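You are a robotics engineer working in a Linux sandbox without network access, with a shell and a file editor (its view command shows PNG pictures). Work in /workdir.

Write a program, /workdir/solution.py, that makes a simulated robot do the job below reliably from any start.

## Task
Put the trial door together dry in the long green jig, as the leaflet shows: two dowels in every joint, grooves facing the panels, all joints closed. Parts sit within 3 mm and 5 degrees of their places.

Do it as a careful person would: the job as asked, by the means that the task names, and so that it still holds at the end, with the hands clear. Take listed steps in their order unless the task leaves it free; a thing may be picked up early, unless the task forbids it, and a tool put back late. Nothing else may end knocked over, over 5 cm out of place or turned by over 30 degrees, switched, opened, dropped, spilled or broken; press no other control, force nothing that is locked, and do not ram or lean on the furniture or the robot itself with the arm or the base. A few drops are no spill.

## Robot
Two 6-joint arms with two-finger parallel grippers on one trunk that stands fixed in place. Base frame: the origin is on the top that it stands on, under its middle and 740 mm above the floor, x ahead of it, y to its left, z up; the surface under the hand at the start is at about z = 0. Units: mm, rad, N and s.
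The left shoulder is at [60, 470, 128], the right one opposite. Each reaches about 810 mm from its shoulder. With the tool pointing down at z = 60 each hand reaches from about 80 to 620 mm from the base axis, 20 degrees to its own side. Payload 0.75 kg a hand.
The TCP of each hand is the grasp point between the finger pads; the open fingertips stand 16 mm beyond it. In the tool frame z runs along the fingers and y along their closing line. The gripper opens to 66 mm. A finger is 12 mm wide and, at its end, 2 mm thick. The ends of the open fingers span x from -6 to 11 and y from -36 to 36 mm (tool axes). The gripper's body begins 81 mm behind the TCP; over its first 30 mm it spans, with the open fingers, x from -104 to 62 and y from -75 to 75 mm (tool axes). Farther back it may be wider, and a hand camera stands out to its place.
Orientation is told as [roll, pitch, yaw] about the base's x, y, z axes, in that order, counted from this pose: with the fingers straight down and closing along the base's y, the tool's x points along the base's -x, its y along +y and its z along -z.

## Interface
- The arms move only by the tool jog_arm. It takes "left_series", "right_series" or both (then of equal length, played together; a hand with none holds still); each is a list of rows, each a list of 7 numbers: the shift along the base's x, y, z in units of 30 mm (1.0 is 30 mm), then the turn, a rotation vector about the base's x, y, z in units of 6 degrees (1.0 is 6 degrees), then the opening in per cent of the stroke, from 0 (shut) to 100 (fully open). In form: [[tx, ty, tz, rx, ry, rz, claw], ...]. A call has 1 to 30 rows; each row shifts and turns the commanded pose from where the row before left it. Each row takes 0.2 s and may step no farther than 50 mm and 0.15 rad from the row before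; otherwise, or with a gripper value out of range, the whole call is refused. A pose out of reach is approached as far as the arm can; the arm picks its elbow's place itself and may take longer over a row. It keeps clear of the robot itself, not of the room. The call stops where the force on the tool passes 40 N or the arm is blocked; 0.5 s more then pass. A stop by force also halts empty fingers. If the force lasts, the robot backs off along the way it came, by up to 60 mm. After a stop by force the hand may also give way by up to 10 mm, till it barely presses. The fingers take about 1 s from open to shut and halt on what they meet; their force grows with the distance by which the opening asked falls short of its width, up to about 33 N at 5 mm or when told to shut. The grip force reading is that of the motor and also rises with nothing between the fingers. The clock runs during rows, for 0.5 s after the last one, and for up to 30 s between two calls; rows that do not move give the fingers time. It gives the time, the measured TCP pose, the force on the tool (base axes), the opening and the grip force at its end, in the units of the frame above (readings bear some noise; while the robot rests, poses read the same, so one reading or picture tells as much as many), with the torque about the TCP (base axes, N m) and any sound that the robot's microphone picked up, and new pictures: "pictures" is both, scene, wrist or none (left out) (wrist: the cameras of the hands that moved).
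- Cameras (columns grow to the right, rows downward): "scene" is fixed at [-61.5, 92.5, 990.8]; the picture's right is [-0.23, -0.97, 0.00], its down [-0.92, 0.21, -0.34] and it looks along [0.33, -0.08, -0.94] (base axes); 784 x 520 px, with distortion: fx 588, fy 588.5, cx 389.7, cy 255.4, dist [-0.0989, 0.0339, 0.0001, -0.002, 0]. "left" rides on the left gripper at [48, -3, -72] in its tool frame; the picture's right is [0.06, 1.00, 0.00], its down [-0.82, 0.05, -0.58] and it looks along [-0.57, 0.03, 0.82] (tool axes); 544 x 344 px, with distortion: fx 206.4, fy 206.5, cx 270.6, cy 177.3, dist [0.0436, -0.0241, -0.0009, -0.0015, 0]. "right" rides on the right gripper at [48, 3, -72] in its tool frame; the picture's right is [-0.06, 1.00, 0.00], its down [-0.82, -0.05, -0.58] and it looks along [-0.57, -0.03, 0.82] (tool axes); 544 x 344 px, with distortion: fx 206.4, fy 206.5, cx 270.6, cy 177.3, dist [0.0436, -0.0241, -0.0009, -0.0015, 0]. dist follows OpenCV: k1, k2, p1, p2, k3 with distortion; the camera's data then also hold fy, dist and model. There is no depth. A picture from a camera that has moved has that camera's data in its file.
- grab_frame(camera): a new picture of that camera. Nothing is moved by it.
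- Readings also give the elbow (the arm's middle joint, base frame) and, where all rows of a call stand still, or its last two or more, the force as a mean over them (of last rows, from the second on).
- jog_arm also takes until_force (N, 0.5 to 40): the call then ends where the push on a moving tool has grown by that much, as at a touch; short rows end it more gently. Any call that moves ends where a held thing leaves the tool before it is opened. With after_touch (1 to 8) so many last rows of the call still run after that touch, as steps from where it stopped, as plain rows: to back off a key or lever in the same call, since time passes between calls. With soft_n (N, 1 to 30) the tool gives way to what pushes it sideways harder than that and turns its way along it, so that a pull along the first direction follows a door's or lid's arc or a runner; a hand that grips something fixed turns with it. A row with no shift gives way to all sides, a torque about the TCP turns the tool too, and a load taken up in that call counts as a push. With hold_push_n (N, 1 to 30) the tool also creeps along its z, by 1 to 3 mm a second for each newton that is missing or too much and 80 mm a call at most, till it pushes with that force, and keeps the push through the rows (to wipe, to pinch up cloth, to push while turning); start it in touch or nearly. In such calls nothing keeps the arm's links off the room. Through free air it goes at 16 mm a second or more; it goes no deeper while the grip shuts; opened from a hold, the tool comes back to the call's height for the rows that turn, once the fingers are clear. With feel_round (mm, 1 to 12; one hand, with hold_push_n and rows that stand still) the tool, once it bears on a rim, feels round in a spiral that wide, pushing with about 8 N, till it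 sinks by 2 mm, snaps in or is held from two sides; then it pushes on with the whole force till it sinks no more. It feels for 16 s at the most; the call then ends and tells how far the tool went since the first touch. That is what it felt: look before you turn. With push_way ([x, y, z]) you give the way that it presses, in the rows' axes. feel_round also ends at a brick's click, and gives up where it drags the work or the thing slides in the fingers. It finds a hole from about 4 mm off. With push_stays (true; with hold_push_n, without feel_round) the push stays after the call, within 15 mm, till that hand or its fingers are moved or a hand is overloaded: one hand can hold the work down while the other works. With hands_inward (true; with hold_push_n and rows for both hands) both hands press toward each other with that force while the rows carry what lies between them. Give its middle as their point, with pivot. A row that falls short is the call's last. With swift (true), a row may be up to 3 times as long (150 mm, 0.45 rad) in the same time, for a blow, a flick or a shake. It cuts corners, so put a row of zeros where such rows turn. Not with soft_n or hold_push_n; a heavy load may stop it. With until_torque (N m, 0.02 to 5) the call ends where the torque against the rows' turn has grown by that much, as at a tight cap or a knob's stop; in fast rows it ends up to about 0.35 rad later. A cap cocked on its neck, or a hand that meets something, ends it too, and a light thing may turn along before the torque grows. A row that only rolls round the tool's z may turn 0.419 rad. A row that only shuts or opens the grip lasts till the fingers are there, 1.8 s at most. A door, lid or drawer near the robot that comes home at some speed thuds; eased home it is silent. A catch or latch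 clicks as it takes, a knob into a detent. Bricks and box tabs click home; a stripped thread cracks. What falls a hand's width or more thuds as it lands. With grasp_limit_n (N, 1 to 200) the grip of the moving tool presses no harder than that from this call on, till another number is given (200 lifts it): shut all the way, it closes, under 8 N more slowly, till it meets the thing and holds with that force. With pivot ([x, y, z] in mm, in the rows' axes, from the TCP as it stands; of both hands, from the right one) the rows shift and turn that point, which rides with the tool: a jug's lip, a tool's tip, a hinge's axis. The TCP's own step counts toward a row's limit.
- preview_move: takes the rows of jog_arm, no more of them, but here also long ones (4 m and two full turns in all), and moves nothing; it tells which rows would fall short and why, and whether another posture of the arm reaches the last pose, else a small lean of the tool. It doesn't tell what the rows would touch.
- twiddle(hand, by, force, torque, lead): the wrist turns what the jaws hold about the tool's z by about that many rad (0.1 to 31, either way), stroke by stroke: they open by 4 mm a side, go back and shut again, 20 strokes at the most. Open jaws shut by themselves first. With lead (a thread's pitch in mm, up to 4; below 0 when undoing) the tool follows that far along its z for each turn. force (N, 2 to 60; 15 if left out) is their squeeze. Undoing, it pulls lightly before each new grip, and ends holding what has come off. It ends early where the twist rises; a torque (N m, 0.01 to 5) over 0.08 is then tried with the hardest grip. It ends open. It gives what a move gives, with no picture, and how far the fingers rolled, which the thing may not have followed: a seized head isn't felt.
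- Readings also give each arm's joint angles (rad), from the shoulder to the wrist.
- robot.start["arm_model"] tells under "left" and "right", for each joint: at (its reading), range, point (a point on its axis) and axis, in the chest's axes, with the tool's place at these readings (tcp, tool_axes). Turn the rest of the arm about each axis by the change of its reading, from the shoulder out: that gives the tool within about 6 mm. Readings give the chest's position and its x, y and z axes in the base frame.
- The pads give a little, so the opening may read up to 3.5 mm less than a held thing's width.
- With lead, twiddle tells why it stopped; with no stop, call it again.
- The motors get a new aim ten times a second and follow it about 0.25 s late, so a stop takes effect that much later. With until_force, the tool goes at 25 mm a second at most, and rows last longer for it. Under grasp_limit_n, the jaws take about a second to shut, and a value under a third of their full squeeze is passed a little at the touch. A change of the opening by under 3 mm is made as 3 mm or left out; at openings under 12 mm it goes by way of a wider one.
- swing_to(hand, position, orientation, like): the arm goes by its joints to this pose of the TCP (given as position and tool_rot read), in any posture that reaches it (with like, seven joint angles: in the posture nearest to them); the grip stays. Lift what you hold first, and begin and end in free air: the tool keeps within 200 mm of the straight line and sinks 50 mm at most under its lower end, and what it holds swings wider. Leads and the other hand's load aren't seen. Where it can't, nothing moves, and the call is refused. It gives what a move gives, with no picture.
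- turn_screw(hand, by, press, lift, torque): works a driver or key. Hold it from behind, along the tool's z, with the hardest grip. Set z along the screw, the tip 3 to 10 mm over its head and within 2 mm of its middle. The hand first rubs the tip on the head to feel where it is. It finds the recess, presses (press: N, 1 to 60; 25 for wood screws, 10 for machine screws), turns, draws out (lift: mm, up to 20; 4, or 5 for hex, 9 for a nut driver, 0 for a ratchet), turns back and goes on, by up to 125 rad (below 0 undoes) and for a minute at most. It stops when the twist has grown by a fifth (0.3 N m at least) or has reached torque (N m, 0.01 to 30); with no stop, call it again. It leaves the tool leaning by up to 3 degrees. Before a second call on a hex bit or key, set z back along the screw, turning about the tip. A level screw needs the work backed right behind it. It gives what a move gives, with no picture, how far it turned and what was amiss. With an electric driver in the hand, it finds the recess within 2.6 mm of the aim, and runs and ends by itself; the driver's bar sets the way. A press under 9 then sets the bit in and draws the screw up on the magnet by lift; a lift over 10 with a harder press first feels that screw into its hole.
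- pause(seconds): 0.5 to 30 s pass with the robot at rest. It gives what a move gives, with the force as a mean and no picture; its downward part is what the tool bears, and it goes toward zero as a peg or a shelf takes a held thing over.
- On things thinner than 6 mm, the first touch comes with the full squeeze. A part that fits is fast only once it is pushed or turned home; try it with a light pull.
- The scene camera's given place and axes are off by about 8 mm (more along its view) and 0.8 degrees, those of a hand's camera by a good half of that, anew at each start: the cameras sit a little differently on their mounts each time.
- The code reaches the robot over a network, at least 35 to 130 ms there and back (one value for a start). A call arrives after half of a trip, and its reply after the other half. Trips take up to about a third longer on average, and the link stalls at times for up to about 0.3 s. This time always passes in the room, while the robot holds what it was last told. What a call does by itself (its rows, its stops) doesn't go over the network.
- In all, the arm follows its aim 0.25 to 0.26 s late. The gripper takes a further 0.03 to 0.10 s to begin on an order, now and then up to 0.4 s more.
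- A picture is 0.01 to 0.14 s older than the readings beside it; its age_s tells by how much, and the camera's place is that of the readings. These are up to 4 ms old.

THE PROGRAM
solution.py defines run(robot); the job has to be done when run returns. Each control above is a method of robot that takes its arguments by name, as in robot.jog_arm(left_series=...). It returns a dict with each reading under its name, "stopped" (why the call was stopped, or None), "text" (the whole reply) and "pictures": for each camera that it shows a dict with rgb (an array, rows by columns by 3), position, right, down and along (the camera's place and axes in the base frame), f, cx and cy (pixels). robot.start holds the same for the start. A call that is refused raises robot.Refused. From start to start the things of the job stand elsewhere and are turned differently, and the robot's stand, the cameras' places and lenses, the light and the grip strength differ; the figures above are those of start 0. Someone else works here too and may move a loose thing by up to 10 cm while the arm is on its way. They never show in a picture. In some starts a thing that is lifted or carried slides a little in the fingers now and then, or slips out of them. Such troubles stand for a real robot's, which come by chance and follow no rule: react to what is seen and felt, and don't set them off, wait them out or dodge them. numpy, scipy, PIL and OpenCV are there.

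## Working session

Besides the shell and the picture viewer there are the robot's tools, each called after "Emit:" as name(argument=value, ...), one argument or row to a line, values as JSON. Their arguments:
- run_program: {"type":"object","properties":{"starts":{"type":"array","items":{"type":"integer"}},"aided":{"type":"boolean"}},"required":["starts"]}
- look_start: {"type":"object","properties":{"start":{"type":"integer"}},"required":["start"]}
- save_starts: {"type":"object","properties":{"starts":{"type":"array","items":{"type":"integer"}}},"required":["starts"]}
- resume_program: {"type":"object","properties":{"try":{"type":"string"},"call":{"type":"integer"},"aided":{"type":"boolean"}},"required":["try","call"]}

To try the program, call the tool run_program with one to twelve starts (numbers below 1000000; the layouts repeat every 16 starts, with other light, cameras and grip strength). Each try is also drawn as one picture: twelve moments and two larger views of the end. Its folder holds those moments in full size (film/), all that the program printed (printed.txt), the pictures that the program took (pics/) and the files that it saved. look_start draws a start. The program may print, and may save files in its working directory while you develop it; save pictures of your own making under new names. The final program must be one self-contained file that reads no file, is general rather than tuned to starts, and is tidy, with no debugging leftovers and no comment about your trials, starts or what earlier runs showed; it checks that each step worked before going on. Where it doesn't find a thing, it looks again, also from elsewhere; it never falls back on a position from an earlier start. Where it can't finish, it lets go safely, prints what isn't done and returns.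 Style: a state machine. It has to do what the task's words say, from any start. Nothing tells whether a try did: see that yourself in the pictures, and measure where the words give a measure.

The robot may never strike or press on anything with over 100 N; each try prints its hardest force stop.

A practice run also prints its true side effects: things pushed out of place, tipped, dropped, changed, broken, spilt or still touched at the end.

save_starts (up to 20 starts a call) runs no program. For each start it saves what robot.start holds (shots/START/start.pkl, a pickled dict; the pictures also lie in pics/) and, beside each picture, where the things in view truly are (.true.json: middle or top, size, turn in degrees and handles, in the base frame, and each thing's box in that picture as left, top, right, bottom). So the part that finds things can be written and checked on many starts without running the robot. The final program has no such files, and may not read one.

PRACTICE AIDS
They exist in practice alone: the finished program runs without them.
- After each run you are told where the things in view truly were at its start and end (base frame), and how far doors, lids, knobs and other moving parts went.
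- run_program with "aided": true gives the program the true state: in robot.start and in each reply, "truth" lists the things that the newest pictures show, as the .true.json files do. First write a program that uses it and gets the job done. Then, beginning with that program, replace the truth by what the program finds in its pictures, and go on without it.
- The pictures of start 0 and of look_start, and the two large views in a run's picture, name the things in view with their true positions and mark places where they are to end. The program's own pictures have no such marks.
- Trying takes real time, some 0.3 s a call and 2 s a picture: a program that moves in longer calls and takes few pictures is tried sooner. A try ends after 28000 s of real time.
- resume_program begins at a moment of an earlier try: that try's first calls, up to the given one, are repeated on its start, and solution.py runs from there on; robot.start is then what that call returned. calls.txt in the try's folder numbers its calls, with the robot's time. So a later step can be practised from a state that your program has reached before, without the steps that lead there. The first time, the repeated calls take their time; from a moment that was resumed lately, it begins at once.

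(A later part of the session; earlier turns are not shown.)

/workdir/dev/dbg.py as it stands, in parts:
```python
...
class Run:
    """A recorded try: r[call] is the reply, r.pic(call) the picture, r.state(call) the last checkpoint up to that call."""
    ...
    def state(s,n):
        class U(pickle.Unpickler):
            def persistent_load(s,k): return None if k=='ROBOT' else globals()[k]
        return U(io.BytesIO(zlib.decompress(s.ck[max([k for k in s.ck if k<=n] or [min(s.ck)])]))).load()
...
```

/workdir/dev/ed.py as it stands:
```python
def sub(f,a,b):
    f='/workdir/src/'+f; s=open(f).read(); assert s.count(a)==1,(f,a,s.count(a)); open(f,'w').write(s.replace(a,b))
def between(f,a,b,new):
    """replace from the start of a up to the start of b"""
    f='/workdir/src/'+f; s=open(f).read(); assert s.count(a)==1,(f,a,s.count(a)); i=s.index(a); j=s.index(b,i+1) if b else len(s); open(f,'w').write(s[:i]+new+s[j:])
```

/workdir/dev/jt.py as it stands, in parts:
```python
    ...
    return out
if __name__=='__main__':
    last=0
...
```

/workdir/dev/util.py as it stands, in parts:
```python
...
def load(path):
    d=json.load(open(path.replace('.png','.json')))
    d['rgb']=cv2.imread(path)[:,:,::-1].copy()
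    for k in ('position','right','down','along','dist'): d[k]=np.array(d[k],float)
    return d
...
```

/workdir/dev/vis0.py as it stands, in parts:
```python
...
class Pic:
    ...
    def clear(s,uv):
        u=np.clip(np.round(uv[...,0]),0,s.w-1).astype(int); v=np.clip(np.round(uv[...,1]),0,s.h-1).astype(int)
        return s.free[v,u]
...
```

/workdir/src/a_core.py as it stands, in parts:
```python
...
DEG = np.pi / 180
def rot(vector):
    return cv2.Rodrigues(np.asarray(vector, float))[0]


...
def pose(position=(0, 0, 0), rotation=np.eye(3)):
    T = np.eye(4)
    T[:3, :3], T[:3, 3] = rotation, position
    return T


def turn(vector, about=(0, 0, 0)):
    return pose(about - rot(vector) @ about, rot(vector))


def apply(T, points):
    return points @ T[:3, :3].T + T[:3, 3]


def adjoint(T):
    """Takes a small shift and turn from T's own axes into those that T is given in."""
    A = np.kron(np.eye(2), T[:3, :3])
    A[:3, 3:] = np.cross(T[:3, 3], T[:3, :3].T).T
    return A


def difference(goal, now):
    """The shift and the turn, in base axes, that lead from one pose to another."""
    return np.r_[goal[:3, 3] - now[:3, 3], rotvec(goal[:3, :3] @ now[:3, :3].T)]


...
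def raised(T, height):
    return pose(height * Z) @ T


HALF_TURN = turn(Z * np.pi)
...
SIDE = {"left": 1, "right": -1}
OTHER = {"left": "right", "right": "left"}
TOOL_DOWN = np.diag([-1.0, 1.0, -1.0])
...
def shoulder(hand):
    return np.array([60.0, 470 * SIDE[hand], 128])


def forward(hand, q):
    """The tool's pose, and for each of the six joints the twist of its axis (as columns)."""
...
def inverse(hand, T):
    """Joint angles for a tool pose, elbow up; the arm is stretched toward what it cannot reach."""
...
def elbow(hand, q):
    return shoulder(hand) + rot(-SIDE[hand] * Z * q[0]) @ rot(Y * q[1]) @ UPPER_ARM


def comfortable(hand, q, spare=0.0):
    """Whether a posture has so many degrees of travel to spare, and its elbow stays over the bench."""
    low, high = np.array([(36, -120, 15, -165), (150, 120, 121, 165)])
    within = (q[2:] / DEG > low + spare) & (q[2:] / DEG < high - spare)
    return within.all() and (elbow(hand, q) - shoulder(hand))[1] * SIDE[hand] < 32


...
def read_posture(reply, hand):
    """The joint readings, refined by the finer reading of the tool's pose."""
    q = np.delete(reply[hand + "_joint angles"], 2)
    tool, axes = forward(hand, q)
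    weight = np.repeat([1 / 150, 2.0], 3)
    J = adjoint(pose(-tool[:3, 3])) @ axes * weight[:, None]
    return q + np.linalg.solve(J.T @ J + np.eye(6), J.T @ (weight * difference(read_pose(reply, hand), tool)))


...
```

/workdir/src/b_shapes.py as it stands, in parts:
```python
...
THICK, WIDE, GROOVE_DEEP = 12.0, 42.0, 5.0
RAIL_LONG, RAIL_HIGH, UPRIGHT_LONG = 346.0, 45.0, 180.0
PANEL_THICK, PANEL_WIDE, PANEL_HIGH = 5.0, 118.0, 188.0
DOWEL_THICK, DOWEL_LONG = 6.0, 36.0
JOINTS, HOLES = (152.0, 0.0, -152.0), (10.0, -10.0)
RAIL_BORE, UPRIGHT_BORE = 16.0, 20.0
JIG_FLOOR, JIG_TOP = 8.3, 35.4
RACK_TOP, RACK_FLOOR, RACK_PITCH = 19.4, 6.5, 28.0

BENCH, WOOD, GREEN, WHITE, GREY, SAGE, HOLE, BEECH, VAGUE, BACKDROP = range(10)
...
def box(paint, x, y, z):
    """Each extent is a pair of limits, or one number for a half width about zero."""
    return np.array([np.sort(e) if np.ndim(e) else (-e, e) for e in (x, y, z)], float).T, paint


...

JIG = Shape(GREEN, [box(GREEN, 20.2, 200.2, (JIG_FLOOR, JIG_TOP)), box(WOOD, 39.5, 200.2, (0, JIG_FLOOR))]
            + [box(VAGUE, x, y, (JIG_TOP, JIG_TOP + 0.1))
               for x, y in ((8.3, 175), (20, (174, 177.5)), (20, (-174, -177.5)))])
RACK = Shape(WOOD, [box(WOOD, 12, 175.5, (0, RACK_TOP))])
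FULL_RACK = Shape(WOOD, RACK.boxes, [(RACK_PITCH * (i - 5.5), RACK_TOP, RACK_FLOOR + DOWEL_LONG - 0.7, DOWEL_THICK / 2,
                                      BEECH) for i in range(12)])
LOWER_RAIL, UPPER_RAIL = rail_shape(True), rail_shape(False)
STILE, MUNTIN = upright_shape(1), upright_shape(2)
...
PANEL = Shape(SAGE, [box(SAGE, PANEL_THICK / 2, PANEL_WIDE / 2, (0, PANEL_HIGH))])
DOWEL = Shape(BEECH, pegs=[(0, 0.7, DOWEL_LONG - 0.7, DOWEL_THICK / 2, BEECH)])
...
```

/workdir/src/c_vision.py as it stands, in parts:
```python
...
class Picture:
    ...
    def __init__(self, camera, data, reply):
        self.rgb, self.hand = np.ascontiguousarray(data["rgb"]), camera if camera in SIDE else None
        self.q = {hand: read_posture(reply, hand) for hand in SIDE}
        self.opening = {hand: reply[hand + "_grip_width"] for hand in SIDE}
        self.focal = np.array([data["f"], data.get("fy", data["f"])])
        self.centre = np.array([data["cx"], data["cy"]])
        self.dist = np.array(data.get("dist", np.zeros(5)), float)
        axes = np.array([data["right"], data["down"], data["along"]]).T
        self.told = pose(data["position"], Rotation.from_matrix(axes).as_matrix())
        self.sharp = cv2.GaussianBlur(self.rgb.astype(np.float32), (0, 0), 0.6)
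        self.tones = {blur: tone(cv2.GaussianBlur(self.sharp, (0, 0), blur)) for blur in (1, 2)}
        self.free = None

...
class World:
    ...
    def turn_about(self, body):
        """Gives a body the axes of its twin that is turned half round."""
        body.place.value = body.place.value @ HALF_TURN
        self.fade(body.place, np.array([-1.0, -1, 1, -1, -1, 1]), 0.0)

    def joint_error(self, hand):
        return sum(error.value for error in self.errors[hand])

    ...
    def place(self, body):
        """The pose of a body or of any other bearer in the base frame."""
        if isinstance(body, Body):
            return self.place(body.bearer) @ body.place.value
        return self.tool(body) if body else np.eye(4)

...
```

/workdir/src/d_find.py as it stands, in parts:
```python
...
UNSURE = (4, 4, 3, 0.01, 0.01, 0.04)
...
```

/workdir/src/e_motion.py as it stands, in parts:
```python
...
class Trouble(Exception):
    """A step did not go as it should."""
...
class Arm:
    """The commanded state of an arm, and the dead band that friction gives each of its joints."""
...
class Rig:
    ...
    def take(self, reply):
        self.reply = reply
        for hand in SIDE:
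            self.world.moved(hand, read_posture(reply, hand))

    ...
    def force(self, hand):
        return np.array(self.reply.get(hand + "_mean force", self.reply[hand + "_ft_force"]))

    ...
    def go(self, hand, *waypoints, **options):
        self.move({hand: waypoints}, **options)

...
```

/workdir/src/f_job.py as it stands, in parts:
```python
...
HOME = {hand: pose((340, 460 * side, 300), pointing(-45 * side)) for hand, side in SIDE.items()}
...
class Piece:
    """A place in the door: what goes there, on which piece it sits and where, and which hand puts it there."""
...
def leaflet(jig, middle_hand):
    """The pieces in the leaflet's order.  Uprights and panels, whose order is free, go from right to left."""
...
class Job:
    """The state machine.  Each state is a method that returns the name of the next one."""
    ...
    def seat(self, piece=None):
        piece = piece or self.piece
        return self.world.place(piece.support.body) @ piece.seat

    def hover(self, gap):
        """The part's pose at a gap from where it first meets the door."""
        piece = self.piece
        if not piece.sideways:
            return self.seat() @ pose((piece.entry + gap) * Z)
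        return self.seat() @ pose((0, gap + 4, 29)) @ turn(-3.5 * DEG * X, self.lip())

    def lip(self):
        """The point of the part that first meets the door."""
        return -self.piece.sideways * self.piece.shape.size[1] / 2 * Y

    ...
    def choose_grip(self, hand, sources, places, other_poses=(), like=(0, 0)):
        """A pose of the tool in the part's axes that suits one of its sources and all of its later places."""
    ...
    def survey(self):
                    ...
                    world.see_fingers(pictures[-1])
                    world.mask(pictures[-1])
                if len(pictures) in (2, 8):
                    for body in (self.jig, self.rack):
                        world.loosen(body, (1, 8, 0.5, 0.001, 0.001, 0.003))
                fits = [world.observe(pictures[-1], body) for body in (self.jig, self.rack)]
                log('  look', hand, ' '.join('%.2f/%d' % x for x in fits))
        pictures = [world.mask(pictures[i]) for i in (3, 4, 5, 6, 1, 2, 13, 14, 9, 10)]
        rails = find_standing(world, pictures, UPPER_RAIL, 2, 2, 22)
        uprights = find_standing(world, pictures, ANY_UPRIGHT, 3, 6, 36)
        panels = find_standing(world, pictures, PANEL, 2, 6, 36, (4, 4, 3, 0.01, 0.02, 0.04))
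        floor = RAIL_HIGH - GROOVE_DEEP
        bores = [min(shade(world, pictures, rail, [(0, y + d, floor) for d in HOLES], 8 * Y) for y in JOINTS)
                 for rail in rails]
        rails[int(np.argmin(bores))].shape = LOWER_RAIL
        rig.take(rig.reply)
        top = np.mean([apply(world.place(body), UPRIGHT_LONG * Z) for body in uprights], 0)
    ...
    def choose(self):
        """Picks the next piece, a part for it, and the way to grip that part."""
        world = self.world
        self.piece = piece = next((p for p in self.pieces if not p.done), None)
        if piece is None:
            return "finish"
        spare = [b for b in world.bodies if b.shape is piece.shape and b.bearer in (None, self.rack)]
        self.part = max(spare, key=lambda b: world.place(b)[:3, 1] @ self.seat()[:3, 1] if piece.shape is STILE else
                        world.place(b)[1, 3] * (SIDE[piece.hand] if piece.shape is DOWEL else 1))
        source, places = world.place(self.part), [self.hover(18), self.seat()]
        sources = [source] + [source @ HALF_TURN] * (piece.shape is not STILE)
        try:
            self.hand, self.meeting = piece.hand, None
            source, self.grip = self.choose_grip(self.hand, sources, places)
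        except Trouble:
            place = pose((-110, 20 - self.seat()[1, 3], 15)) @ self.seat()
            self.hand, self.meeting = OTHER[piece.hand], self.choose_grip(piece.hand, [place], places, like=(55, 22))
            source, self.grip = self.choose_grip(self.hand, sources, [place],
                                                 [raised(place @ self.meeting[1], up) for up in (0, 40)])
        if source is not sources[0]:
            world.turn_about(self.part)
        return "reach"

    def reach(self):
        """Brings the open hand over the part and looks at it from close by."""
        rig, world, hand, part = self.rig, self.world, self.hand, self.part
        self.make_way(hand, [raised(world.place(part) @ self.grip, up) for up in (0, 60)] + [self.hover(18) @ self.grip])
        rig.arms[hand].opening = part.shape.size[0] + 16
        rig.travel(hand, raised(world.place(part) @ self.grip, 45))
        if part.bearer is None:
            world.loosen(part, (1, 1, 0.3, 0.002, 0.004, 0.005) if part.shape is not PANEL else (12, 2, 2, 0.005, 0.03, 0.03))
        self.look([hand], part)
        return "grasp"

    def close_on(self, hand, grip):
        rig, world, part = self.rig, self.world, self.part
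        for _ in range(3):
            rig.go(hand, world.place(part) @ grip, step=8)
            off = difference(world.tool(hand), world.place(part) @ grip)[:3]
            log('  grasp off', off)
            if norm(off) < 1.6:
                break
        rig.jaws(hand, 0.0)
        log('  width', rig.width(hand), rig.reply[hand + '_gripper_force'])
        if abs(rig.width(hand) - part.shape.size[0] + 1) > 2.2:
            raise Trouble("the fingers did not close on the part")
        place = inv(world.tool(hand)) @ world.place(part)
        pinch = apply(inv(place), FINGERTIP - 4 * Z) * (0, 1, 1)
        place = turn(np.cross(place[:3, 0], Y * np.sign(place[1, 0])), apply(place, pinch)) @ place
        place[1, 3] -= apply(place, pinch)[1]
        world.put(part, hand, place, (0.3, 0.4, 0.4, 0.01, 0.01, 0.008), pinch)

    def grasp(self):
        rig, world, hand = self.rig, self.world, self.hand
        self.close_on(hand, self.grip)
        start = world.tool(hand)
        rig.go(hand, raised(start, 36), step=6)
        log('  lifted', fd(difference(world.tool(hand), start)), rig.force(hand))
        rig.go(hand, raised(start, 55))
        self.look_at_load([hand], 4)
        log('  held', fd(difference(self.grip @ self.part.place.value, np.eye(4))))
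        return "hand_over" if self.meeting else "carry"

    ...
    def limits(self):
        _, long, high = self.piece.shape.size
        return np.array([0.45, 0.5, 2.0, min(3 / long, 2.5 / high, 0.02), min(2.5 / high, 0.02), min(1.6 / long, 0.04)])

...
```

```bash
cd /workdir && cat dev/mk.py dev/go.py dev/rec.py dev/dbg.py dev/ed.py dev/lg dev/sh.py; cat /tmp/t.py; ls; ls tries 2>/dev/null | tail
```

```text
"""mk.py script [try call]: builds solution.py from src, the recorder and a dev script."""
import sys,glob,pickle,base64
s=''.join(open(f).read() for f in sorted(glob.glob('/workdir/src/[a-z]_*.py')))
if len(sys.argv)>1:
    s+=open('/workdir/dev/rec.py').read()+open(sys.argv[1]).read()
if len(sys.argv)>2:
    ck=pickle.load(open(f'/workdir/runs/{sys.argv[2]}/ck.pkl','rb'))[1]; n=int(sys.argv[3])
    s+='\nRESUME=(%d,%r)\n'%(n,base64.b64encode(ck[n]))
open('/workdir/solution.py','w').write(s); compile(s,'solution','exec')
@recorded
def run(robot):
    if 'RESUME' in globals():
        job=resume(robot)
        if 'time_s' in robot.start: job.rig.take(robot.start)
    else: job=Job(robot)
    try: job.run()
    finally:
        print('state',job.state,job.piece and job.piece.name,'done',sum(p.done for p in job.pieces))


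import pickle, time, traceback, io, base64, zlib
np.set_printoptions(precision=2,suppress=True,linewidth=200)
_LOG=open('log.txt','w')
_REC=[]
_BASE=[0]
def ncall(): return _BASE[0]+len(_REC)-1
def log(*a): print('[%d]'%ncall(),*a,file=_LOG,flush=True)
def fmt(T): return '%s %s'%(np.round(T[:3,3],1),np.round(Rotation.from_matrix(T[:3,:3]).as_euler('xyz',degrees=True),2))
def fd(d): return np.round(np.r_[d[:3],d[3:]/DEG],2)
def extra(t): return [l for l in t.split('\n') if not l.startswith(('left_','right_','chest','time_s')) and 'joints allow' not in l]
class Recorder:
    def __init__(s,robot): s._r=robot; s.start=robot.start; s.Refused=robot.Refused; _REC.append(('start',{},robot.start))
    def __getattr__(s,n):
        def f(**k):
            r=getattr(s._r,n)(**k); _REC.append((n,k,r))
            if r.get('stopped'): log('STOP',r['stopped'][:150])
            return r
        return f
class _P(pickle.Pickler):
    def persistent_id(s,o):
        if isinstance(o,Recorder): return 'ROBOT'
        if isinstance(o,Shape) or (isinstance(o,type) and o.__module__==Shape.__module__):
            return next(k for k,v in globals().items() if v is o)
def dumps(o):
    b=io.BytesIO(); _P(b).dump(o); return zlib.compress(b.getvalue(),1)
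_CK={}
def save(o,name=''):
    _CK[ncall()]=dumps(o); log('CHECKPOINT',name)
def resume(robot):
    class U(pickle.Unpickler):
        def persistent_load(s,k): return robot if k=='ROBOT' else globals()[k]
    _BASE[0]=RESUME[0]
    return U(io.BytesIO(zlib.decompress(base64.b64decode(RESUME[1])))).load()
def _pack():
    out=[]
    for n,k,r in _REC:
        r=dict(r); r['pictures']={c:dict(p,rgb=cv2.imencode('.png',np.ascontiguousarray(p['rgb']))[1]) for c,p in (r.get('pictures') or {}).items()}
        out.append((n,k,r))
    pickle.dump(out,open('rec.pkl','wb')); pickle.dump((_BASE[0],_CK),open('ck.pkl','wb'))
def recorded(main):
    def run(robot):
        t0=time.time()
        try: main(Recorder(robot))
        except Exception: log(traceback.format_exc()); print(traceback.format_exc()[-300:])
        log('real',time.time()-t0); _pack()
    return run
import sys,pickle,glob,time
exec(''.join(open(f).read() for f in sorted(glob.glob('/workdir/src/[a-z]_*.py'))))
np.set_printoptions(precision=2,suppress=True,linewidth=200)
def toolof(d,h): return pose(d[h+'_position'],Rotation.from_euler('xyz',d[h+'_tool_rot']).as_matrix()@TOOL_DOWN)
def picof(d,c):
    return Picture(c,d['pictures'][c],d)
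def worldof(d):
    return World(picof(d,'scene').told,{h:inv(toolof(d,h))@picof(d,h).told for h in SIDE},{h:read_posture(d,h) for h in SIDE})
def sheet(ims,c,name='/workdir/pics/a.png'):
    H=max(i.shape[0] for i in ims);W=max(i.shape[1] for i in ims)
    ims=[cv2.copyMakeBorder(i,0,H-i.shape[0],0,W-i.shape[1],0) for i in ims]
    while len(ims)%c: ims.append(ims[0]*0)
    cv2.imwrite(name,np.vstack([np.hstack(ims[i:i+c]) for i in range(0,len(ims),c)])[:,:,::-1])
def overlay(w,p,sc=2,bodies=None):
    im=p.rgb.copy(); im[~p.free]=im[~p.free]//2+np.uint8([0,0,60])
    im=cv2.resize(im,None,fx=sc,fy=sc,interpolation=cv2.INTER_CUBIC)
    for b in bodies or w.bodies:
        P=w.outline(p,b)[0]; q=np.round((p.pixels(apply(w.view(p,b)[0],P))+.5)*sc-.5).astype(int); [cv2.circle(im,(int(a),int(b)),int(sc//3),(255,0,255),-1) for a,b in q]
    return im
def loadrec(run):
    R=pickle.load(open(f'/workdir/runs/{run}/rec.pkl','rb')); out=[]; last=None
    for n,k,r in R:
        if 'time_s' in r: last=r
        d=dict(last); d.update(call=n,args=k,text=r['text'],pictures={c:dict(p,rgb=cv2.imdecode(p['rgb'],1)) for c,p in r['pictures'].items()}); out.append(d)
    return out
def extra(t): return [l for l in t.split('\n') if not l.startswith(('left_','right_','chest','time_s')) and 'joints allow' not in l]
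import io,zlib
def fmt(T): return '%s %s'%(np.round(T[:3,3],1),np.round(Rotation.from_matrix(T[:3,:3]).as_euler('xyz',degrees=True),2))
def fd(d): return np.round(np.r_[d[:3],d[3:]/DEG],2)
class Run:
    """A recorded try: r[call] is the reply, r.pic(call) the picture, r.state(call) the last checkpoint up to that call."""
    def __init__(s,name):
        s.R=pickle.load(open(f'/workdir/runs/{name}/rec.pkl','rb')); s.base,s.ck=pickle.load(open(f'/workdir/runs/{name}/ck.pkl','rb'))
    def __getitem__(s,n):
        i=n-s.base; c,k,r=s.R[i]; last=next(x[2] for x in s.R[i::-1] if 'time_s' in x[2])
        return dict(last,call=c,args=k,text=r['text'],pictures={c:dict(p,rgb=cv2.imdecode(p['rgb'],1)) for c,p in r['pictures'].items()})
    def pics(s,a=0,b=10**6): return [i+s.base for i,x in enumerate(s.R) if x[0]=='grab_frame' and a<=i+s.base<=b]
    def pic(s,n,w=None):
        d=s[n]; p=picof(d,list(d['pictures'])[0]); return w.mask(p) if w else p
    def state(s,n):
        class U(pickle.Unpickler):
            def persistent_load(s,k): return None if k=='ROBOT' else globals()[k]
        return U(io.BytesIO(zlib.decompress(s.ck[max([k for k in s.ck if k<=n] or [min(s.ck)])]))).load()
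def crop(im,c,half,sc=1):
    c=(np.array(c)*sc).astype(int); h=(np.array(half)*sc).astype(int)
    im=cv2.copyMakeBorder(im,h[1],h[1],h[0],h[0],0); c=np.clip(c,0,np.array(im.shape[1::-1])-2*h)
    return im[c[1]:c[1]+2*h[1],c[0]:c[0]+2*h[0]]
def label(im,t):
    im=np.ascontiguousarray(im); cv2.putText(im,str(t),(3,14),0,.5,(0,255,255),1); return im
def sub(f,a,b):
    f='/workdir/src/'+f; s=open(f).read(); assert s.count(a)==1,(f,a,s.count(a)); open(f,'w').write(s.replace(a,b))
def between(f,a,b,new):
    """replace from the start of a up to the start of b"""
    f='/workdir/src/'+f; s=open(f).read(); assert s.count(a)==1,(f,a,s.count(a)); i=s.index(a); j=s.index(b,i+1) if b else len(s); open(f,'w').write(s[:i]+new+s[j:])
#!/bin/bash
grep -v 'CHECKPOINT $' /workdir/runs/$1*/log.txt | sed 's/np.float64//g' | cut -c1-${3:-220} | tail -n +${2:-1}
"""sh.py run cols scale call... : overlays of the world as it stood after each picture (call suffixed r = raw)"""
exec(open('/workdir/dev/dbg.py').read()); exec(open('/workdir/dev/x0.py').read())
r=Run(sys.argv[1]); ims=[]; sc=float(sys.argv[3])
for a in sys.argv[4:]:
    a,*c=a.split(':'); n=int(a.rstrip('r')); p=r.pic(n)
    if a.endswith('r'): im=cv2.resize(p.rgb,None,fx=sc,fy=sc,interpolation=cv2.INTER_CUBIC)
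    else:
        s=r.state(n); w=getattr(s,'w',None) or s.world; w.mask(p); im=overlay(w,p,sc)
    if c: c=list(map(int,c[0].split(','))); im=crop(im,c[:2],c[2:],sc)
    ims.append(label(im,n))
sheet(ims,int(sys.argv[2]))
exec(open('/workdir/dev/dbg.py').read())
def log(*a): print(*a)
r=Run('018_start7'); j=r.state(430); w=j.world
print(fd(j.miss(j.hover(5),j.lip())), j.limits())
Rig.go=lambda s,h,T,**k: print('go',fd(difference(T,w.tool(h))))
j.nudge(j.hover(5),j.lip(),j.limits()*(2,3,1,1,1,1))
dev
pics
runs
shots
solution.py
src
start0
```

```bash
cd /workdir && cat > /tmp/t.py <<'E'
exec(open('/workdir/dev/dbg.py').read())
def log(*a): print(*a)
r=Run('018_start7'); j=r.state(430); w=j.world
hand=j.hand; held=j.part.place.value; goal=j.hover(5)@inv(held); point=apply(held,j.lip()); limits=j.limits()*(2,3,1,1,1,1)
q = w.q[hand] + w.joint_error(hand)
tool, axes = forward(hand, q)
wanted = difference(goal @ pose(point), tool @ pose(point)) / limits
effects = adjoint(pose(-apply(tool, point))) @ axes / np.reshape(limits, (6, 1))
print(hand,wanted,effects,sep='\n')
ch=[]
for used in product((0, 1), repeat=6):
    change = np.linalg.lstsq(effects * used, wanted, rcond=None)[0]
    ch.append((norm(effects @ change - wanted)**2 + norm(effects * used * Arm.SCATTER)**2, used, change/DEG))
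for c in sorted(ch,key=lambda c:c[0])[:6]: print(c)
print(q/DEG)
E
python3 /tmp/t.py
```

```text
right
[ 5.52 -6.48 -0.09  2.14  0.31 -0.47]
[[-501.36  -24.93 -111.35 -306.58 -163.97 -139.24]
 [ 167.64  -27.99 -125.04  101.83 -220.97    0.47]
 [   0.   -258.24 -129.44   -3.93   -0.35   -1.49]
 [   0.    -66.33  -66.33   30.42  -68.21    1.83]
 [   0.     35.44   35.44   56.93   30.35   25.11]
 [  73.75    0.      0.     37.84    8.82  -69.49]]
(np.float64(2.246815947058551), (1, 1, 1, 1, 1, 1), array([ -1.69, -76.03, 152.09,  -1.07, -76.55, -11.7 ]))
(np.float64(2.711798723694687), (1, 1, 1, 0, 1, 1), array([ -2.01, -60.92, 121.8 ,   0.  , -61.1 ,  -9.62]))
(np.float64(9.503599782921743), (1, 0, 0, 1, 1, 1), array([-1.65,  0.  , -0.  ,  1.37,  0.86, -0.45]))
(np.float64(9.544368729761533), (1, 1, 0, 1, 1, 1), array([-1.68, -0.15,  0.  ,  1.41,  0.89, -0.45]))
(np.float64(9.683763259921562), (1, 0, 1, 1, 1, 1), array([-1.68, -0.  , -0.29,  1.41,  1.04, -0.43]))
(np.float64(9.72950790216003), (1, 1, 1, 1, 0, 1), array([-1.68, -1.03,  1.76,  1.38,  0.  , -0.59]))
[ 61.88  46.04  13.09   8.01 102.76 -25.39]
```

```bash
cd /workdir && dev/lg 018 1 200 | head -40; grep CHECKPOINT runs/017_start7/log.txt | grep -v 'CHECKPOINT $' | tail -32; ls runs
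```

```text
[418] CHECKPOINT reach right panel t=589
[420]   look right 0.84/270 0.99/92 0.73/145
[420] CHECKPOINT grasp right panel t=593
[421]   grasp off [0.28 0.59 0.63]
[422]   width 4.3 32.7
[423]   lifted [ 0.03 -0.28 36.21 -0.11 -0.05 -0.08] [-9.1 -6.2 -5.2]
[425]   look right 0.73/268 0.97/97 0.92/190 0.00/0 0.00/0 0.89/164 0.84/153
[425]   held [-1.18  6.07 -0.5   1.56  0.33  0.02]
[425] CHECKPOINT carry right panel t=600
[426]   watch left 180 45 82 34
[429]   look left 0.96/296 0.72/79 0.69/134 0.84/44 0.00/0 0.64/335 0.92/128
[430]   look right 0.84/164 0.89/56 0.00/0 0.00/0 0.00/0 0.00/0 0.69/86
[430]   held [-0.86  2.58 -0.23  0.28  0.25  0.03]
[430] CHECKPOINT align right panel t=614
[434] STOP stopped in row 21 (right hand): the held thing left the tool; the commanded pose is now the measured one
[434] Traceback (most recent call last):
  File "solution.py", line 1486, in run
    try: main(Recorder(robot))
         ~~~~^^^^^^^^^^^^^^^^^
  File "solution.py", line 1496, in run
    try: job.run()
         ~~~~~~~^^
  File "solution.py", line 1056, in run
    self.state = getattr(self, self.state)()
                 ~~~~~~~~~~~~~~~~~~~~~~~~~^^
  File "solution.py", line 1339, in align
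    self.settle(lambda: self.hover(5), self.lip(), self.limits() * ((2, 3, 1, 1, 1, 1) if self.piece.sideways else 1))
    ~~~~~~~~~~~^^^^^^^^^^^^^^^^^^^^^^^^^^^^^^^^^^^^^^^^^^^^^^^^^^^^^^^^^^^^^^^^^^^^^^^^^^^^^^^^^^^^^^^^^^^^^^^^^^^^^^^
  File "solution.py", line 1325, in settle
    self.nudge(goal(), point, limits)
    ~~~~~~~~~~^^^^^^^^^^^^^^^^^^^^^^^
  File "solution.py", line 1317, in nudge
    self.rig.nudge(self.hand, goal @ inv(held), apply(held, point), limits, **options)
    ~~~~~~~~~~~~~~^^^^^^^^^^^^^^^^^^^^^^^^^^^^^^^^^^^^^^^^^^^^^^^^^^^^^^^^^^^^^^^^^^^^
  File "solution.py", line 996, in nudge
    self.go(hand, forward(hand, q + min(choices, key=lambda choice: choice[0])[1])[0], step=4, **options)
    ~~~~~~~^^^^^^^^^^^^^^^^^^^^^^^^^^^^^^^^^^^^^^^^^^^^^^^^^^^^^^^^^^^^^^^^^^^^^^^^^^^^^^^^^^^^^^^^^^^^^^
  File "solution.py", line 984, in go
    self.move({hand: waypoints}, **options)
    ~~~~~~~~~^^^^^^^^^^^^^^^^^^^^^^^^^^^^^^
[338] CHECKPOINT release dowel under the right stile t=460
[343] CHECKPOINT press dowel under the right stile t=465
[355] CHECKPOINT check dowel under the right stile t=494
[357] CHECKPOINT choose dowel under the right stile t=494
[357] CHECKPOINT reach right stile t=494
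[360] CHECKPOINT grasp right stile t=504
[367] CHECKPOINT carry right stile t=513
[371] CHECKPOINT align right stile t=524
[389] CHECKPOINT lower right stile t=533
[397] CHECKPOINT release right stile t=553
[402] CHECKPOINT press right stile t=558
[416] CHECKPOINT check right stile t=589
[418] CHECKPOINT choose right stile t=589
[418] CHECKPOINT reach right panel t=589
[420] CHECKPOINT grasp right panel t=593
[425] CHECKPOINT carry right panel t=600
[430] CHECKPOINT align right panel t=614
[436] CHECKPOINT slide right panel t=619
[445] CHECKPOINT lower right panel t=625
[454] CHECKPOINT release right panel t=641
[459] CHECKPOINT check right panel t=646
[461] CHECKPOINT choose right panel t=646
[461] CHECKPOINT reach muntin t=646
[464] CHECKPOINT grasp muntin t=658
[471] CHECKPOINT carry muntin t=667
[476] CHECKPOINT align muntin t=682
[485] CHECKPOINT slide muntin t=687
[506] CHECKPOINT lower muntin t=699
[513] CHECKPOINT release muntin t=717
[518] CHECKPOINT press muntin t=721
[531] CHECKPOINT check muntin t=755
[533] CHECKPOINT choose muntin t=755
002_start0
003_start0
004_start0
005_start0
005_start9
006_start0
006_start6
006_start9
007_start0
007_start1
007_start10
007_start11
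007_start14
007_start2
007_start3
007_start4
007_start5
007_start6
007_start7
007_start8
008_start0
009_start0
010_start0
011_start0
012_start0
013_start0
014_start0
015_start0
015_start1
015_start7
016_start0
016_start1
016_start2
016_start7
017_start7
018_start7
```

```bash
cd /workdir && ls runs/018_start7 runs/018_start7/film | head -40; cat runs/018_start7/printed.txt | head -20; grep -il "dowel" runs/018_start7/* 2>/dev/null
```

```text
runs/018_start7:
calls.txt
ck.pkl
film
film.png
log.txt
pics
printed.txt
rec.pkl
solution.py

runs/018_start7/film:
00_316s.png
01_334s.png
02_352s.png
03_395s.png
04_416s.png
05_444s.png
06_468s.png
07_494s.png
08_524s.png
09_583s.png
10_614s.png
11_640s.png
state align right panel done 8
^^^^^^^^^^^^^^^^^^^^^^^^^^^^^^^^^^^^^^^^^^^^^^^^^^
  File "solution.py", line 984, in go
    self.move({hand: waypoints}, **options)
    ~~~~~~~~~^^^^^^^^^^^^^^^^^^^^^^^^^^^^^^
  File "solution.py", line 972, in move
    raise Stopped("a move was cut short")
<run_path>.Stopped: a move was cut short

runs/018_start7/solution.py
```

```bash
cd /workdir && grep -n "grip " runs/017_start7/log.txt | tail -5; cat > /tmp/e.py <<'E'
exec(open('/workdir/dev/ed.py').read())
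sub('b_shapes.py','RAIL_LONG, RAIL_HIGH, UPRIGHT_LONG = 346.0, 45.0, 180.0','RAIL_LONG, RAIL_HIGH, UPRIGHT_LONG = 346.0, 42.0, 180.0')
sub('b_shapes.py','DOWEL_THICK, DOWEL_LONG = 6.0, 36.0','DOWEL_THICK, DOWEL_LONG = 6.0, 35.0')
sub('b_shapes.py','RAIL_BORE, UPRIGHT_BORE = 16.0, 20.0','RAIL_BORE, UPRIGHT_BORE = 15.0, 20.0')
sub('b_shapes.py','JIG_FLOOR, JIG_TOP = 8.3, 35.4','JIG_PLATE, JIG_FLOOR, JIG_TOP = 9.0, 12.0, 36.0')
sub('b_shapes.py','RACK_TOP, RACK_FLOOR, RACK_PITCH = 19.4, 6.5, 28.0','RACK_TOP, RACK_FLOOR, RACK_PITCH = 20.0, 8.0, 28.0')
sub('b_shapes.py','(JIG_FLOOR, JIG_TOP)), box(WOOD, 39.5, 200.2, (0, JIG_FLOOR))]','(JIG_PLATE, JIG_TOP)), box(WOOD, 39.5, 200.2, (0, JIG_PLATE))]')
sub('f_job.py','UPPER_RAIL, 2, 2, 22)','UPPER_RAIL, 2, 3, 22)')
between('e_motion.py','        wanted = difference(goal @ pose(point), tool @ pose(point)) / limits','        self.go(hand, forward(hand, q + min','''        wanted = np.r_[difference(goal @ pose(point), tool @ pose(point)) / limits, np.zeros(6)]
        effects = np.r_[adjoint(pose(-apply(tool, point))) @ axes / np.reshape(limits, (6, 1)), np.eye(6) / (6 * DEG)]
        choices = []
        for used in product((0, 1), repeat=6):
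            change = np.linalg.lstsq(effects * used, wanted, rcond=1e-9)[0]
            choices.append((norm(effects @ change - wanted)**2 + norm(effects * used * Arm.SCATTER)**2, change))
''')
E
python3 /tmp/e.py; cat dev/t_survey.py; ls dev
```

```text
432:    raise Trouble("there is no way to grip the part")
433:<run_path>.Trouble: there is no way to grip the part
448:    source, self.grip = self.choose_grip(self.hand, sources, [place],
453:    raise Trouble("there is no way to grip the part")
454:<run_path>.Trouble: there is no way to grip the part
"""t_survey.py run... : replays the recorded calls through the survey"""
exec(open('/workdir/dev/dbg.py').read())
quiet=len(sys.argv)>2
def log(*a):
    if not quiet: print(*a)
def save(*a): pass
class Replay:
    def __init__(s,r): s.r=r; s.start=r[0]; s.pics=r.pics(); s.n=0
    def grab_frame(s,camera):
        s.n=s.pics.pop(0); assert camera in s.r[s.n]['pictures']; return s.r[s.n]
    def __getattr__(s,k): return lambda **kw: s.r[s.pics[0]]
for name in sys.argv[1:]:
    t0=time.time(); j=Job(Replay(Run(name)))
    while j.state!='choose': j.state=getattr(j,j.state)()
    w=j.world; J=inv(w.place(j.jig)); names={v:k for k,v in globals().items() if isinstance(v,Shape)}
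    print(name,'%.0fs'%(time.time()-t0),' '.join('%s%s'%(names[b.shape][:3],np.round((J@w.place(b))[:2,3]).astype(int)) for b in w.bodies[1:] if b.shape is not DOWEL))
dbg.py
e1.py
e2.py
e3.py
e4.py
ed.py
f1.py
f2.py
go.py
jt.py
kin0.py
lead.py
lg
lib0.py
mk.py
model0.py
mont.py
ov.py
rec.py
sh.py
t_find.py
t_survey.py
util.py
vis0.py
x0.py
x1.py
```

```bash
cd /workdir && python3 - <<'E'
import cv2,glob,numpy as np
ims=[]
for s in (0,1,2,3,4,5,6,8,10):
    f=sorted(glob.glob(f'runs/007_start{s}/film/*.png'))[0]; im=cv2.imread(f); ims.append(cv2.resize(im,(520,int(520*im.shape[0]/im.shape[1]))))
cv2.imwrite('pics/a.png',np.vstack([np.hstack(ims[i:i+3]) for i in (0,3,6)]))
E
```

```text
(no output)
```

View /workdir/pics/a.png

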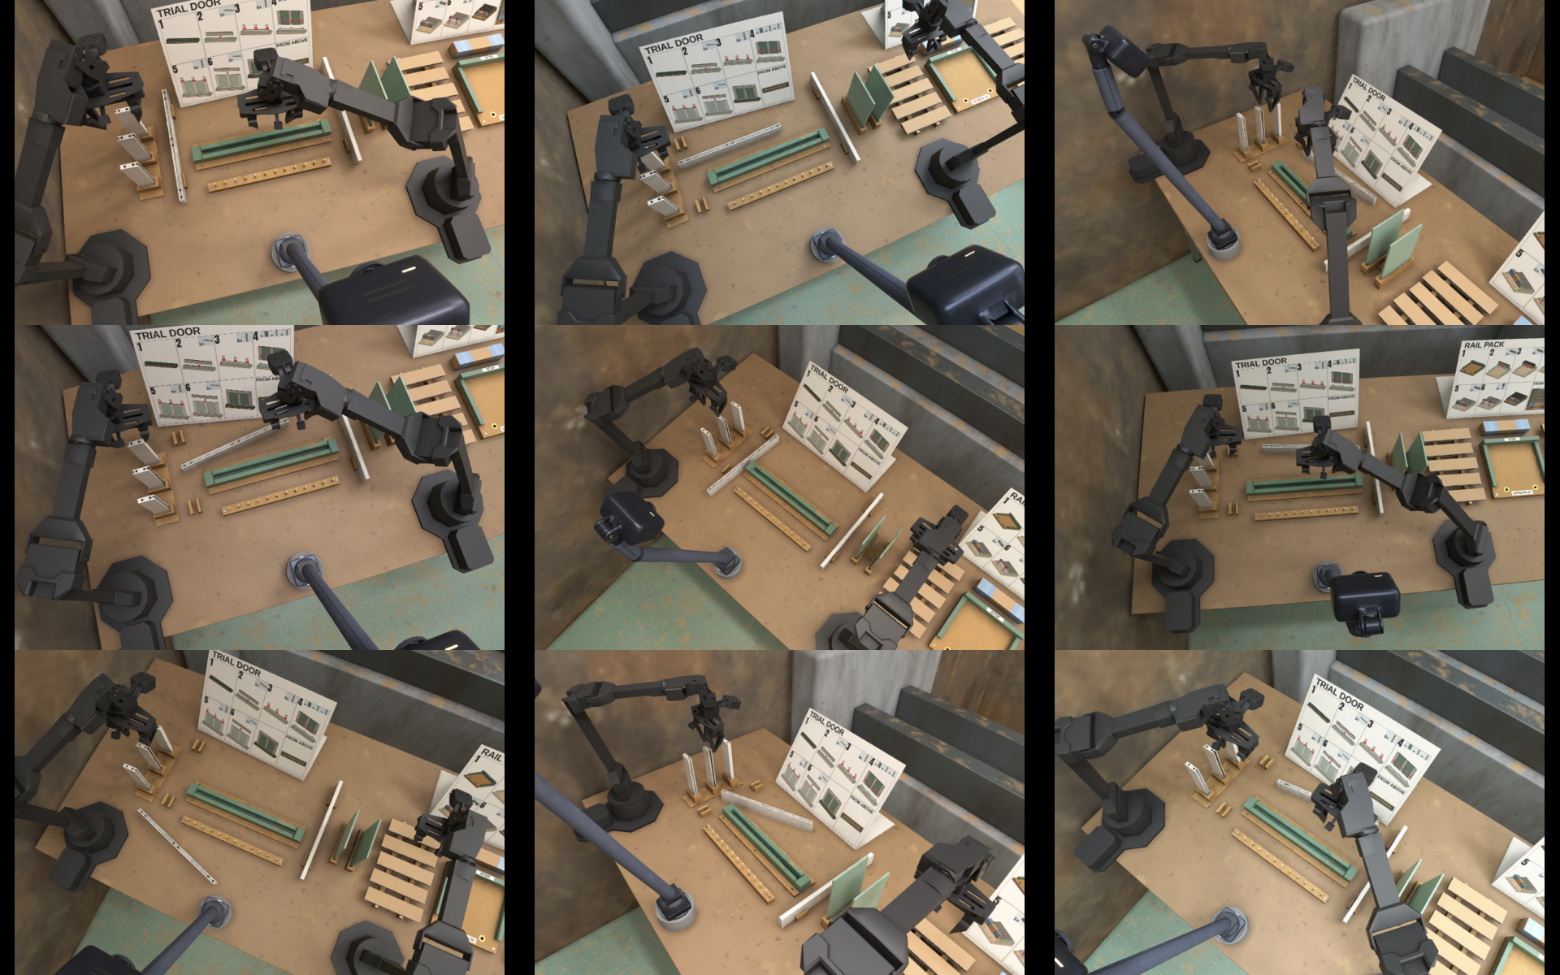

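```bash
cd /workdir
cat > /tmp/e.py <<'E'
exec(open('/workdir/dev/ed.py').read())
sub('a_core.py','and its elbow stays over the bench','and its elbow keeps off the wall on the left')
sub('a_core.py','(elbow(hand, q) - shoulder(hand))[1] * SIDE[hand] < 32','elbow(hand, q)[1] < 502')
between('f_job.py','        spare = [b for b in world.bodies if b.shape is piece.shape','    def reach(self)','''        spare = [b for b in world.bodies if b.shape is piece.shape and b.bearer in (None, self.rack)]
        self.part = max(spare, key=lambda b: world.place(b)[:3, 1] @ self.seat()[:3, 1] if piece.shape is STILE else
                        world.place(b)[1, 3] * (SIDE[piece.hand] if piece.shape is DOWEL else 1))
        source, places = world.place(self.part), [self.hover(18), self.seat()]
        sources = [source] + [source @ HALF_TURN] * (piece.shape is not STILE)
        meeting = pose((-110, 20 - self.seat()[1, 3], 15)) @ self.seat()
        first, second = piece.hand, OTHER[piece.hand]
        for self.hand, placer in ((first, first), (second, second), (second, first), (first, second)):
            try:
                self.meeting = None
                if self.hand == placer:
                    source, self.grip = self.choose_grip(placer, sources, places)
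                else:
                    self.meeting = self.choose_grip(placer, [meeting], places, like=(55, 22))
                    source, self.grip = self.choose_grip(self.hand, sources, [meeting],
                                                         [raised(meeting @ self.meeting[1], up) for up in (0, 40)])
            except Trouble:
                continue
            if source is not sources[0]:
                world.turn_about(self.part)
            return "reach"
        raise Trouble("there is no way to grip the part")

''')
E
python3 /tmp/e.py
cat > dev/t_plan.py <<'E'
"""t_plan.py x y [first piece]: kinematic dry run of the whole job, with no vision"""
exec(open('/workdir/dev/dbg.py').read())
LAST={}
def log(*a):
    if a[0].strip() in ('grip','watch'): LAST[a[0].strip()+' '+a[1]]=' '.join(map(str,a[2:]))
    if a[0].strip()=='press' and isinstance(a[1],str): LAST['press']='%s %s'%a[1:3]
def save(*a): pass
class Fake:
    Refused=KeyError
    def __init__(s):
        s.T=dict(HOME); s.open={h:66. for h in SIDE}; s.t=0; s.job=None
        d=pickle.load(open('/workdir/shots/0/start.pkl','rb')); s.start=d
    def reply(s):
        r=dict(time_s=s.t,stopped=None,text='')
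        for h in SIDE:
            T=s.T[h]; r[h+'_position']=T[:3,3]; r[h+'_tool_rot']=Rotation.from_matrix(T[:3,:3]@TOOL_DOWN).as_euler('xyz')
            r[h+'_joint angles']=np.insert(inverse(h,T),2,0); r[h+'_ft_force']=np.zeros(3); r[h+'_gripper_force']=0
            j=s.job; w=s.open[h]
            if j and j.part and (j.state in('grasp','hand_over') or j.part.bearer==h): w=max(w,j.part.shape.size[0]-1)
            r[h+'_grip_width']=w
        return r
    def jog_arm(s,**k):
        for h in SIDE:
            for row in k.get(h+'_series',[]):
                assert norm(row[:3])*30<50 and norm(row[3:6])*6*DEG<0.15,row
                s.T[h]=pose(s.T[h][:3,3]+np.array(row[:3])*30,rot(np.array(row[3:6])*6*DEG)@s.T[h][:3,:3]); s.open[h]=row[6]*.66; s.t+=.2
        s.t+=.5
        return s.reply()
    def swing_to(s,hand,position,orientation,like):
        s.T[hand]=pose(position,Rotation.from_euler('xyz',orientation).as_matrix()@TOOL_DOWN); return s.reply()
Arm.lead=lambda s,q,w:np.zeros(6); Arm.GIVE=Arm.GIVE*0; Job.look=lambda *a,**k:1.0
def build(x,y,rail=None):
    f=Fake(); j=Job(f); f.job=j; w=j.world; j.rig.take(f.reply()); J=pose((x,y,0)); Q=turn(Z*np.pi/2)
    add=lambda s,p,R=np.eye(4):w.add(s,J@pose(p)@R,UNSURE)
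    j.jig=add(JIG,(0,0,0)); j.rack=add(RACK,(-100,0,0)); add(LOWER_RAIL,*(rail or((46,248,6),Q))); add(UPPER_RAIL,(46,-248,6),Q)
    add(STILE,(-55,336,6),HALF_TURN); add(MUNTIN,(20,336,6)); add(STILE,(95,336,6)); add(PANEL,(30,-317,6),Q); add(PANEL,(30,-374,6),Q)
    for yy,*_ in FULL_RACK.pegs: w.add(DOWEL,pose((0,yy,RACK_FLOOR)),UNSURE,j.rack)
    jig=Piece('jig',JIG,None,None,np.eye(4)); jig.body=j.jig; j.pieces=leaflet(jig,'left' if y>0 else 'right'); j.state='choose'
    return f,j
if __name__=='__main__':
  f,j=build(float(sys.argv[1]),float(sys.argv[2])); t0=time.time()
  while j.state:
    st=j.state
    try: j.state=getattr(j,st)()
    except Trouble as e: print('TROUBLE',st,j.piece.name,e,LAST); raise
    if st=='check': print('%-28s t=%4.0f cpu=%3.0f'%(j.piece.name,f.t,time.time()-t0),'; '.join(k+' '+v for k,v in LAST.items())); LAST.clear()
E
(python3 dev/t_plan.py 320 99 > /tmp/a.txt 2>&1 & python3 dev/t_plan.py 327 0 > /tmp/b.txt 2>&1; wait); cut -c1-200 /tmp/a.txt /tmp/b.txt
```

```text
bottom rail                  t=  56 cpu=  1 grip left 13 -5 0 4.4; watch right 180 57 72 12
dowel under the left stile   t=  92 cpu=  1 grip left 9 0 0 10.7; watch right 180 45 72 12; press left 0
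dowel under the left stile   t= 140 cpu=  1 grip left 9 0 0 10.7; watch right 180 45 72 12; press left 0
dowel under the muntin       t= 183 cpu=  2 grip left 9 0 0 10.7; watch right 180 45 72 12; press left 0
dowel under the muntin       t= 224 cpu=  2 grip left 9 0 0 10.7; watch right 180 45 72 12; press left 0
dowel under the right stile  t= 264 cpu=  2 grip right 9 0 0 10.7; watch left 180 45 72 12; press right 0
dowel under the right stile  t= 305 cpu=  2 grip right 9 0 0 10.7; watch left 180 45 72 12; press right 0
right stile                  t= 364 cpu=  3 grip left 20 0 30 31.7; watch right 180 45 72 12; press right 5
right panel                  t= 406 cpu=  4 grip right 20 0 35 18.7; watch left 180 45 72 12
muntin                       t= 466 cpu=  4 grip left 20 0 0 14.3; watch right 180 45 72 34; press left 0
TROUBLE carry left panel there is no free way {'grip left': '20 22 55 55.3', 'grip right': '20 0 30 8.8', 'watch left': '180 45 72 12'}
Traceback (most recent call last):
  File "/workdir/dev/t_plan.py", line 44, in <module>
    try: j.state=getattr(j,st)()
                 ~~~~~~~~~~~~~^^
  File "<string>", line 1315, in carry
  File "<string>", line 981, in travel
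  File "<string>", line 850, in route
Trouble: there is no free way
bottom rail                  t=  49 cpu=  0 grip left 13 -5 0 4.4; watch right 180 57 72 12
dowel under the left stile   t=  81 cpu=  0 grip left 9 0 0 10.7; watch right 180 45 72 12; press left 0
dowel under the left stile   t= 122 cpu=  1 grip left 9 0 0 10.7; watch right 180 45 72 12; press left 0
dowel under the muntin       t= 172 cpu=  1 grip right 9 0 0 10.7; watch left 180 45 72 12; press right 0
dowel under the muntin       t= 203 cpu=  1 grip right 9 0 0 10.7; press right 0
dowel under the right stile  t= 235 cpu=  1 grip right 9 0 0 10.7; watch left 180 45 72 12; press right 0
dowel under the right stile  t= 277 cpu=  1 grip right 9 0 0 10.7; watch left 180 45 72 12; press right 0
right stile                  t= 334 cpu=  2 grip left 20 0 55 39.7; watch right 180 57 72 34; press right 0
right panel                  t= 373 cpu=  3 grip right 20 0 15 30.6; watch left 180 45 72 12
muntin                       t= 437 cpu=  3 grip left 20 0 15 17.4; watch right 180 45 72 34; press left 20
left panel                   t= 483 cpu=  5 grip right 12 15 45 6.2; watch left 180 45 72 12
left stile                   t= 542 cpu=  5 grip left 20 0 0 11.7; watch right 180 45 82 12; press left 0
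dowel in the left stile      t= 589 cpu=  6 grip left 9 0 0 6.6; watch right 180 45 72 12; press left 0
dowel in the left stile      t= 635 cpu=  6 grip left 9 0 0 6.6; watch right 180 45 72 12; press left 0
dowel in the muntin          t= 683 cpu=  6 grip right 9 0 30 5.7; watch left 180 45 72 12; press left 20
dowel in the muntin          t= 727 cpu=  7 grip right 9 0 25 5.8; watch left 180 45 72 12; press right 20
dowel in the right stile     t= 771 cpu=  7 grip right 9 0 0 6.6; watch left 180 45 72 12; press right 0
dowel in the right stile     t= 818 cpu=  7 grip right 9 0 0 6.6; watch left 180 45 72 12; press right 0
top rail                     t= 956 cpu=  9 grip right 20 0 30 12.8; watch left 180 45 72 34; press right 0
```

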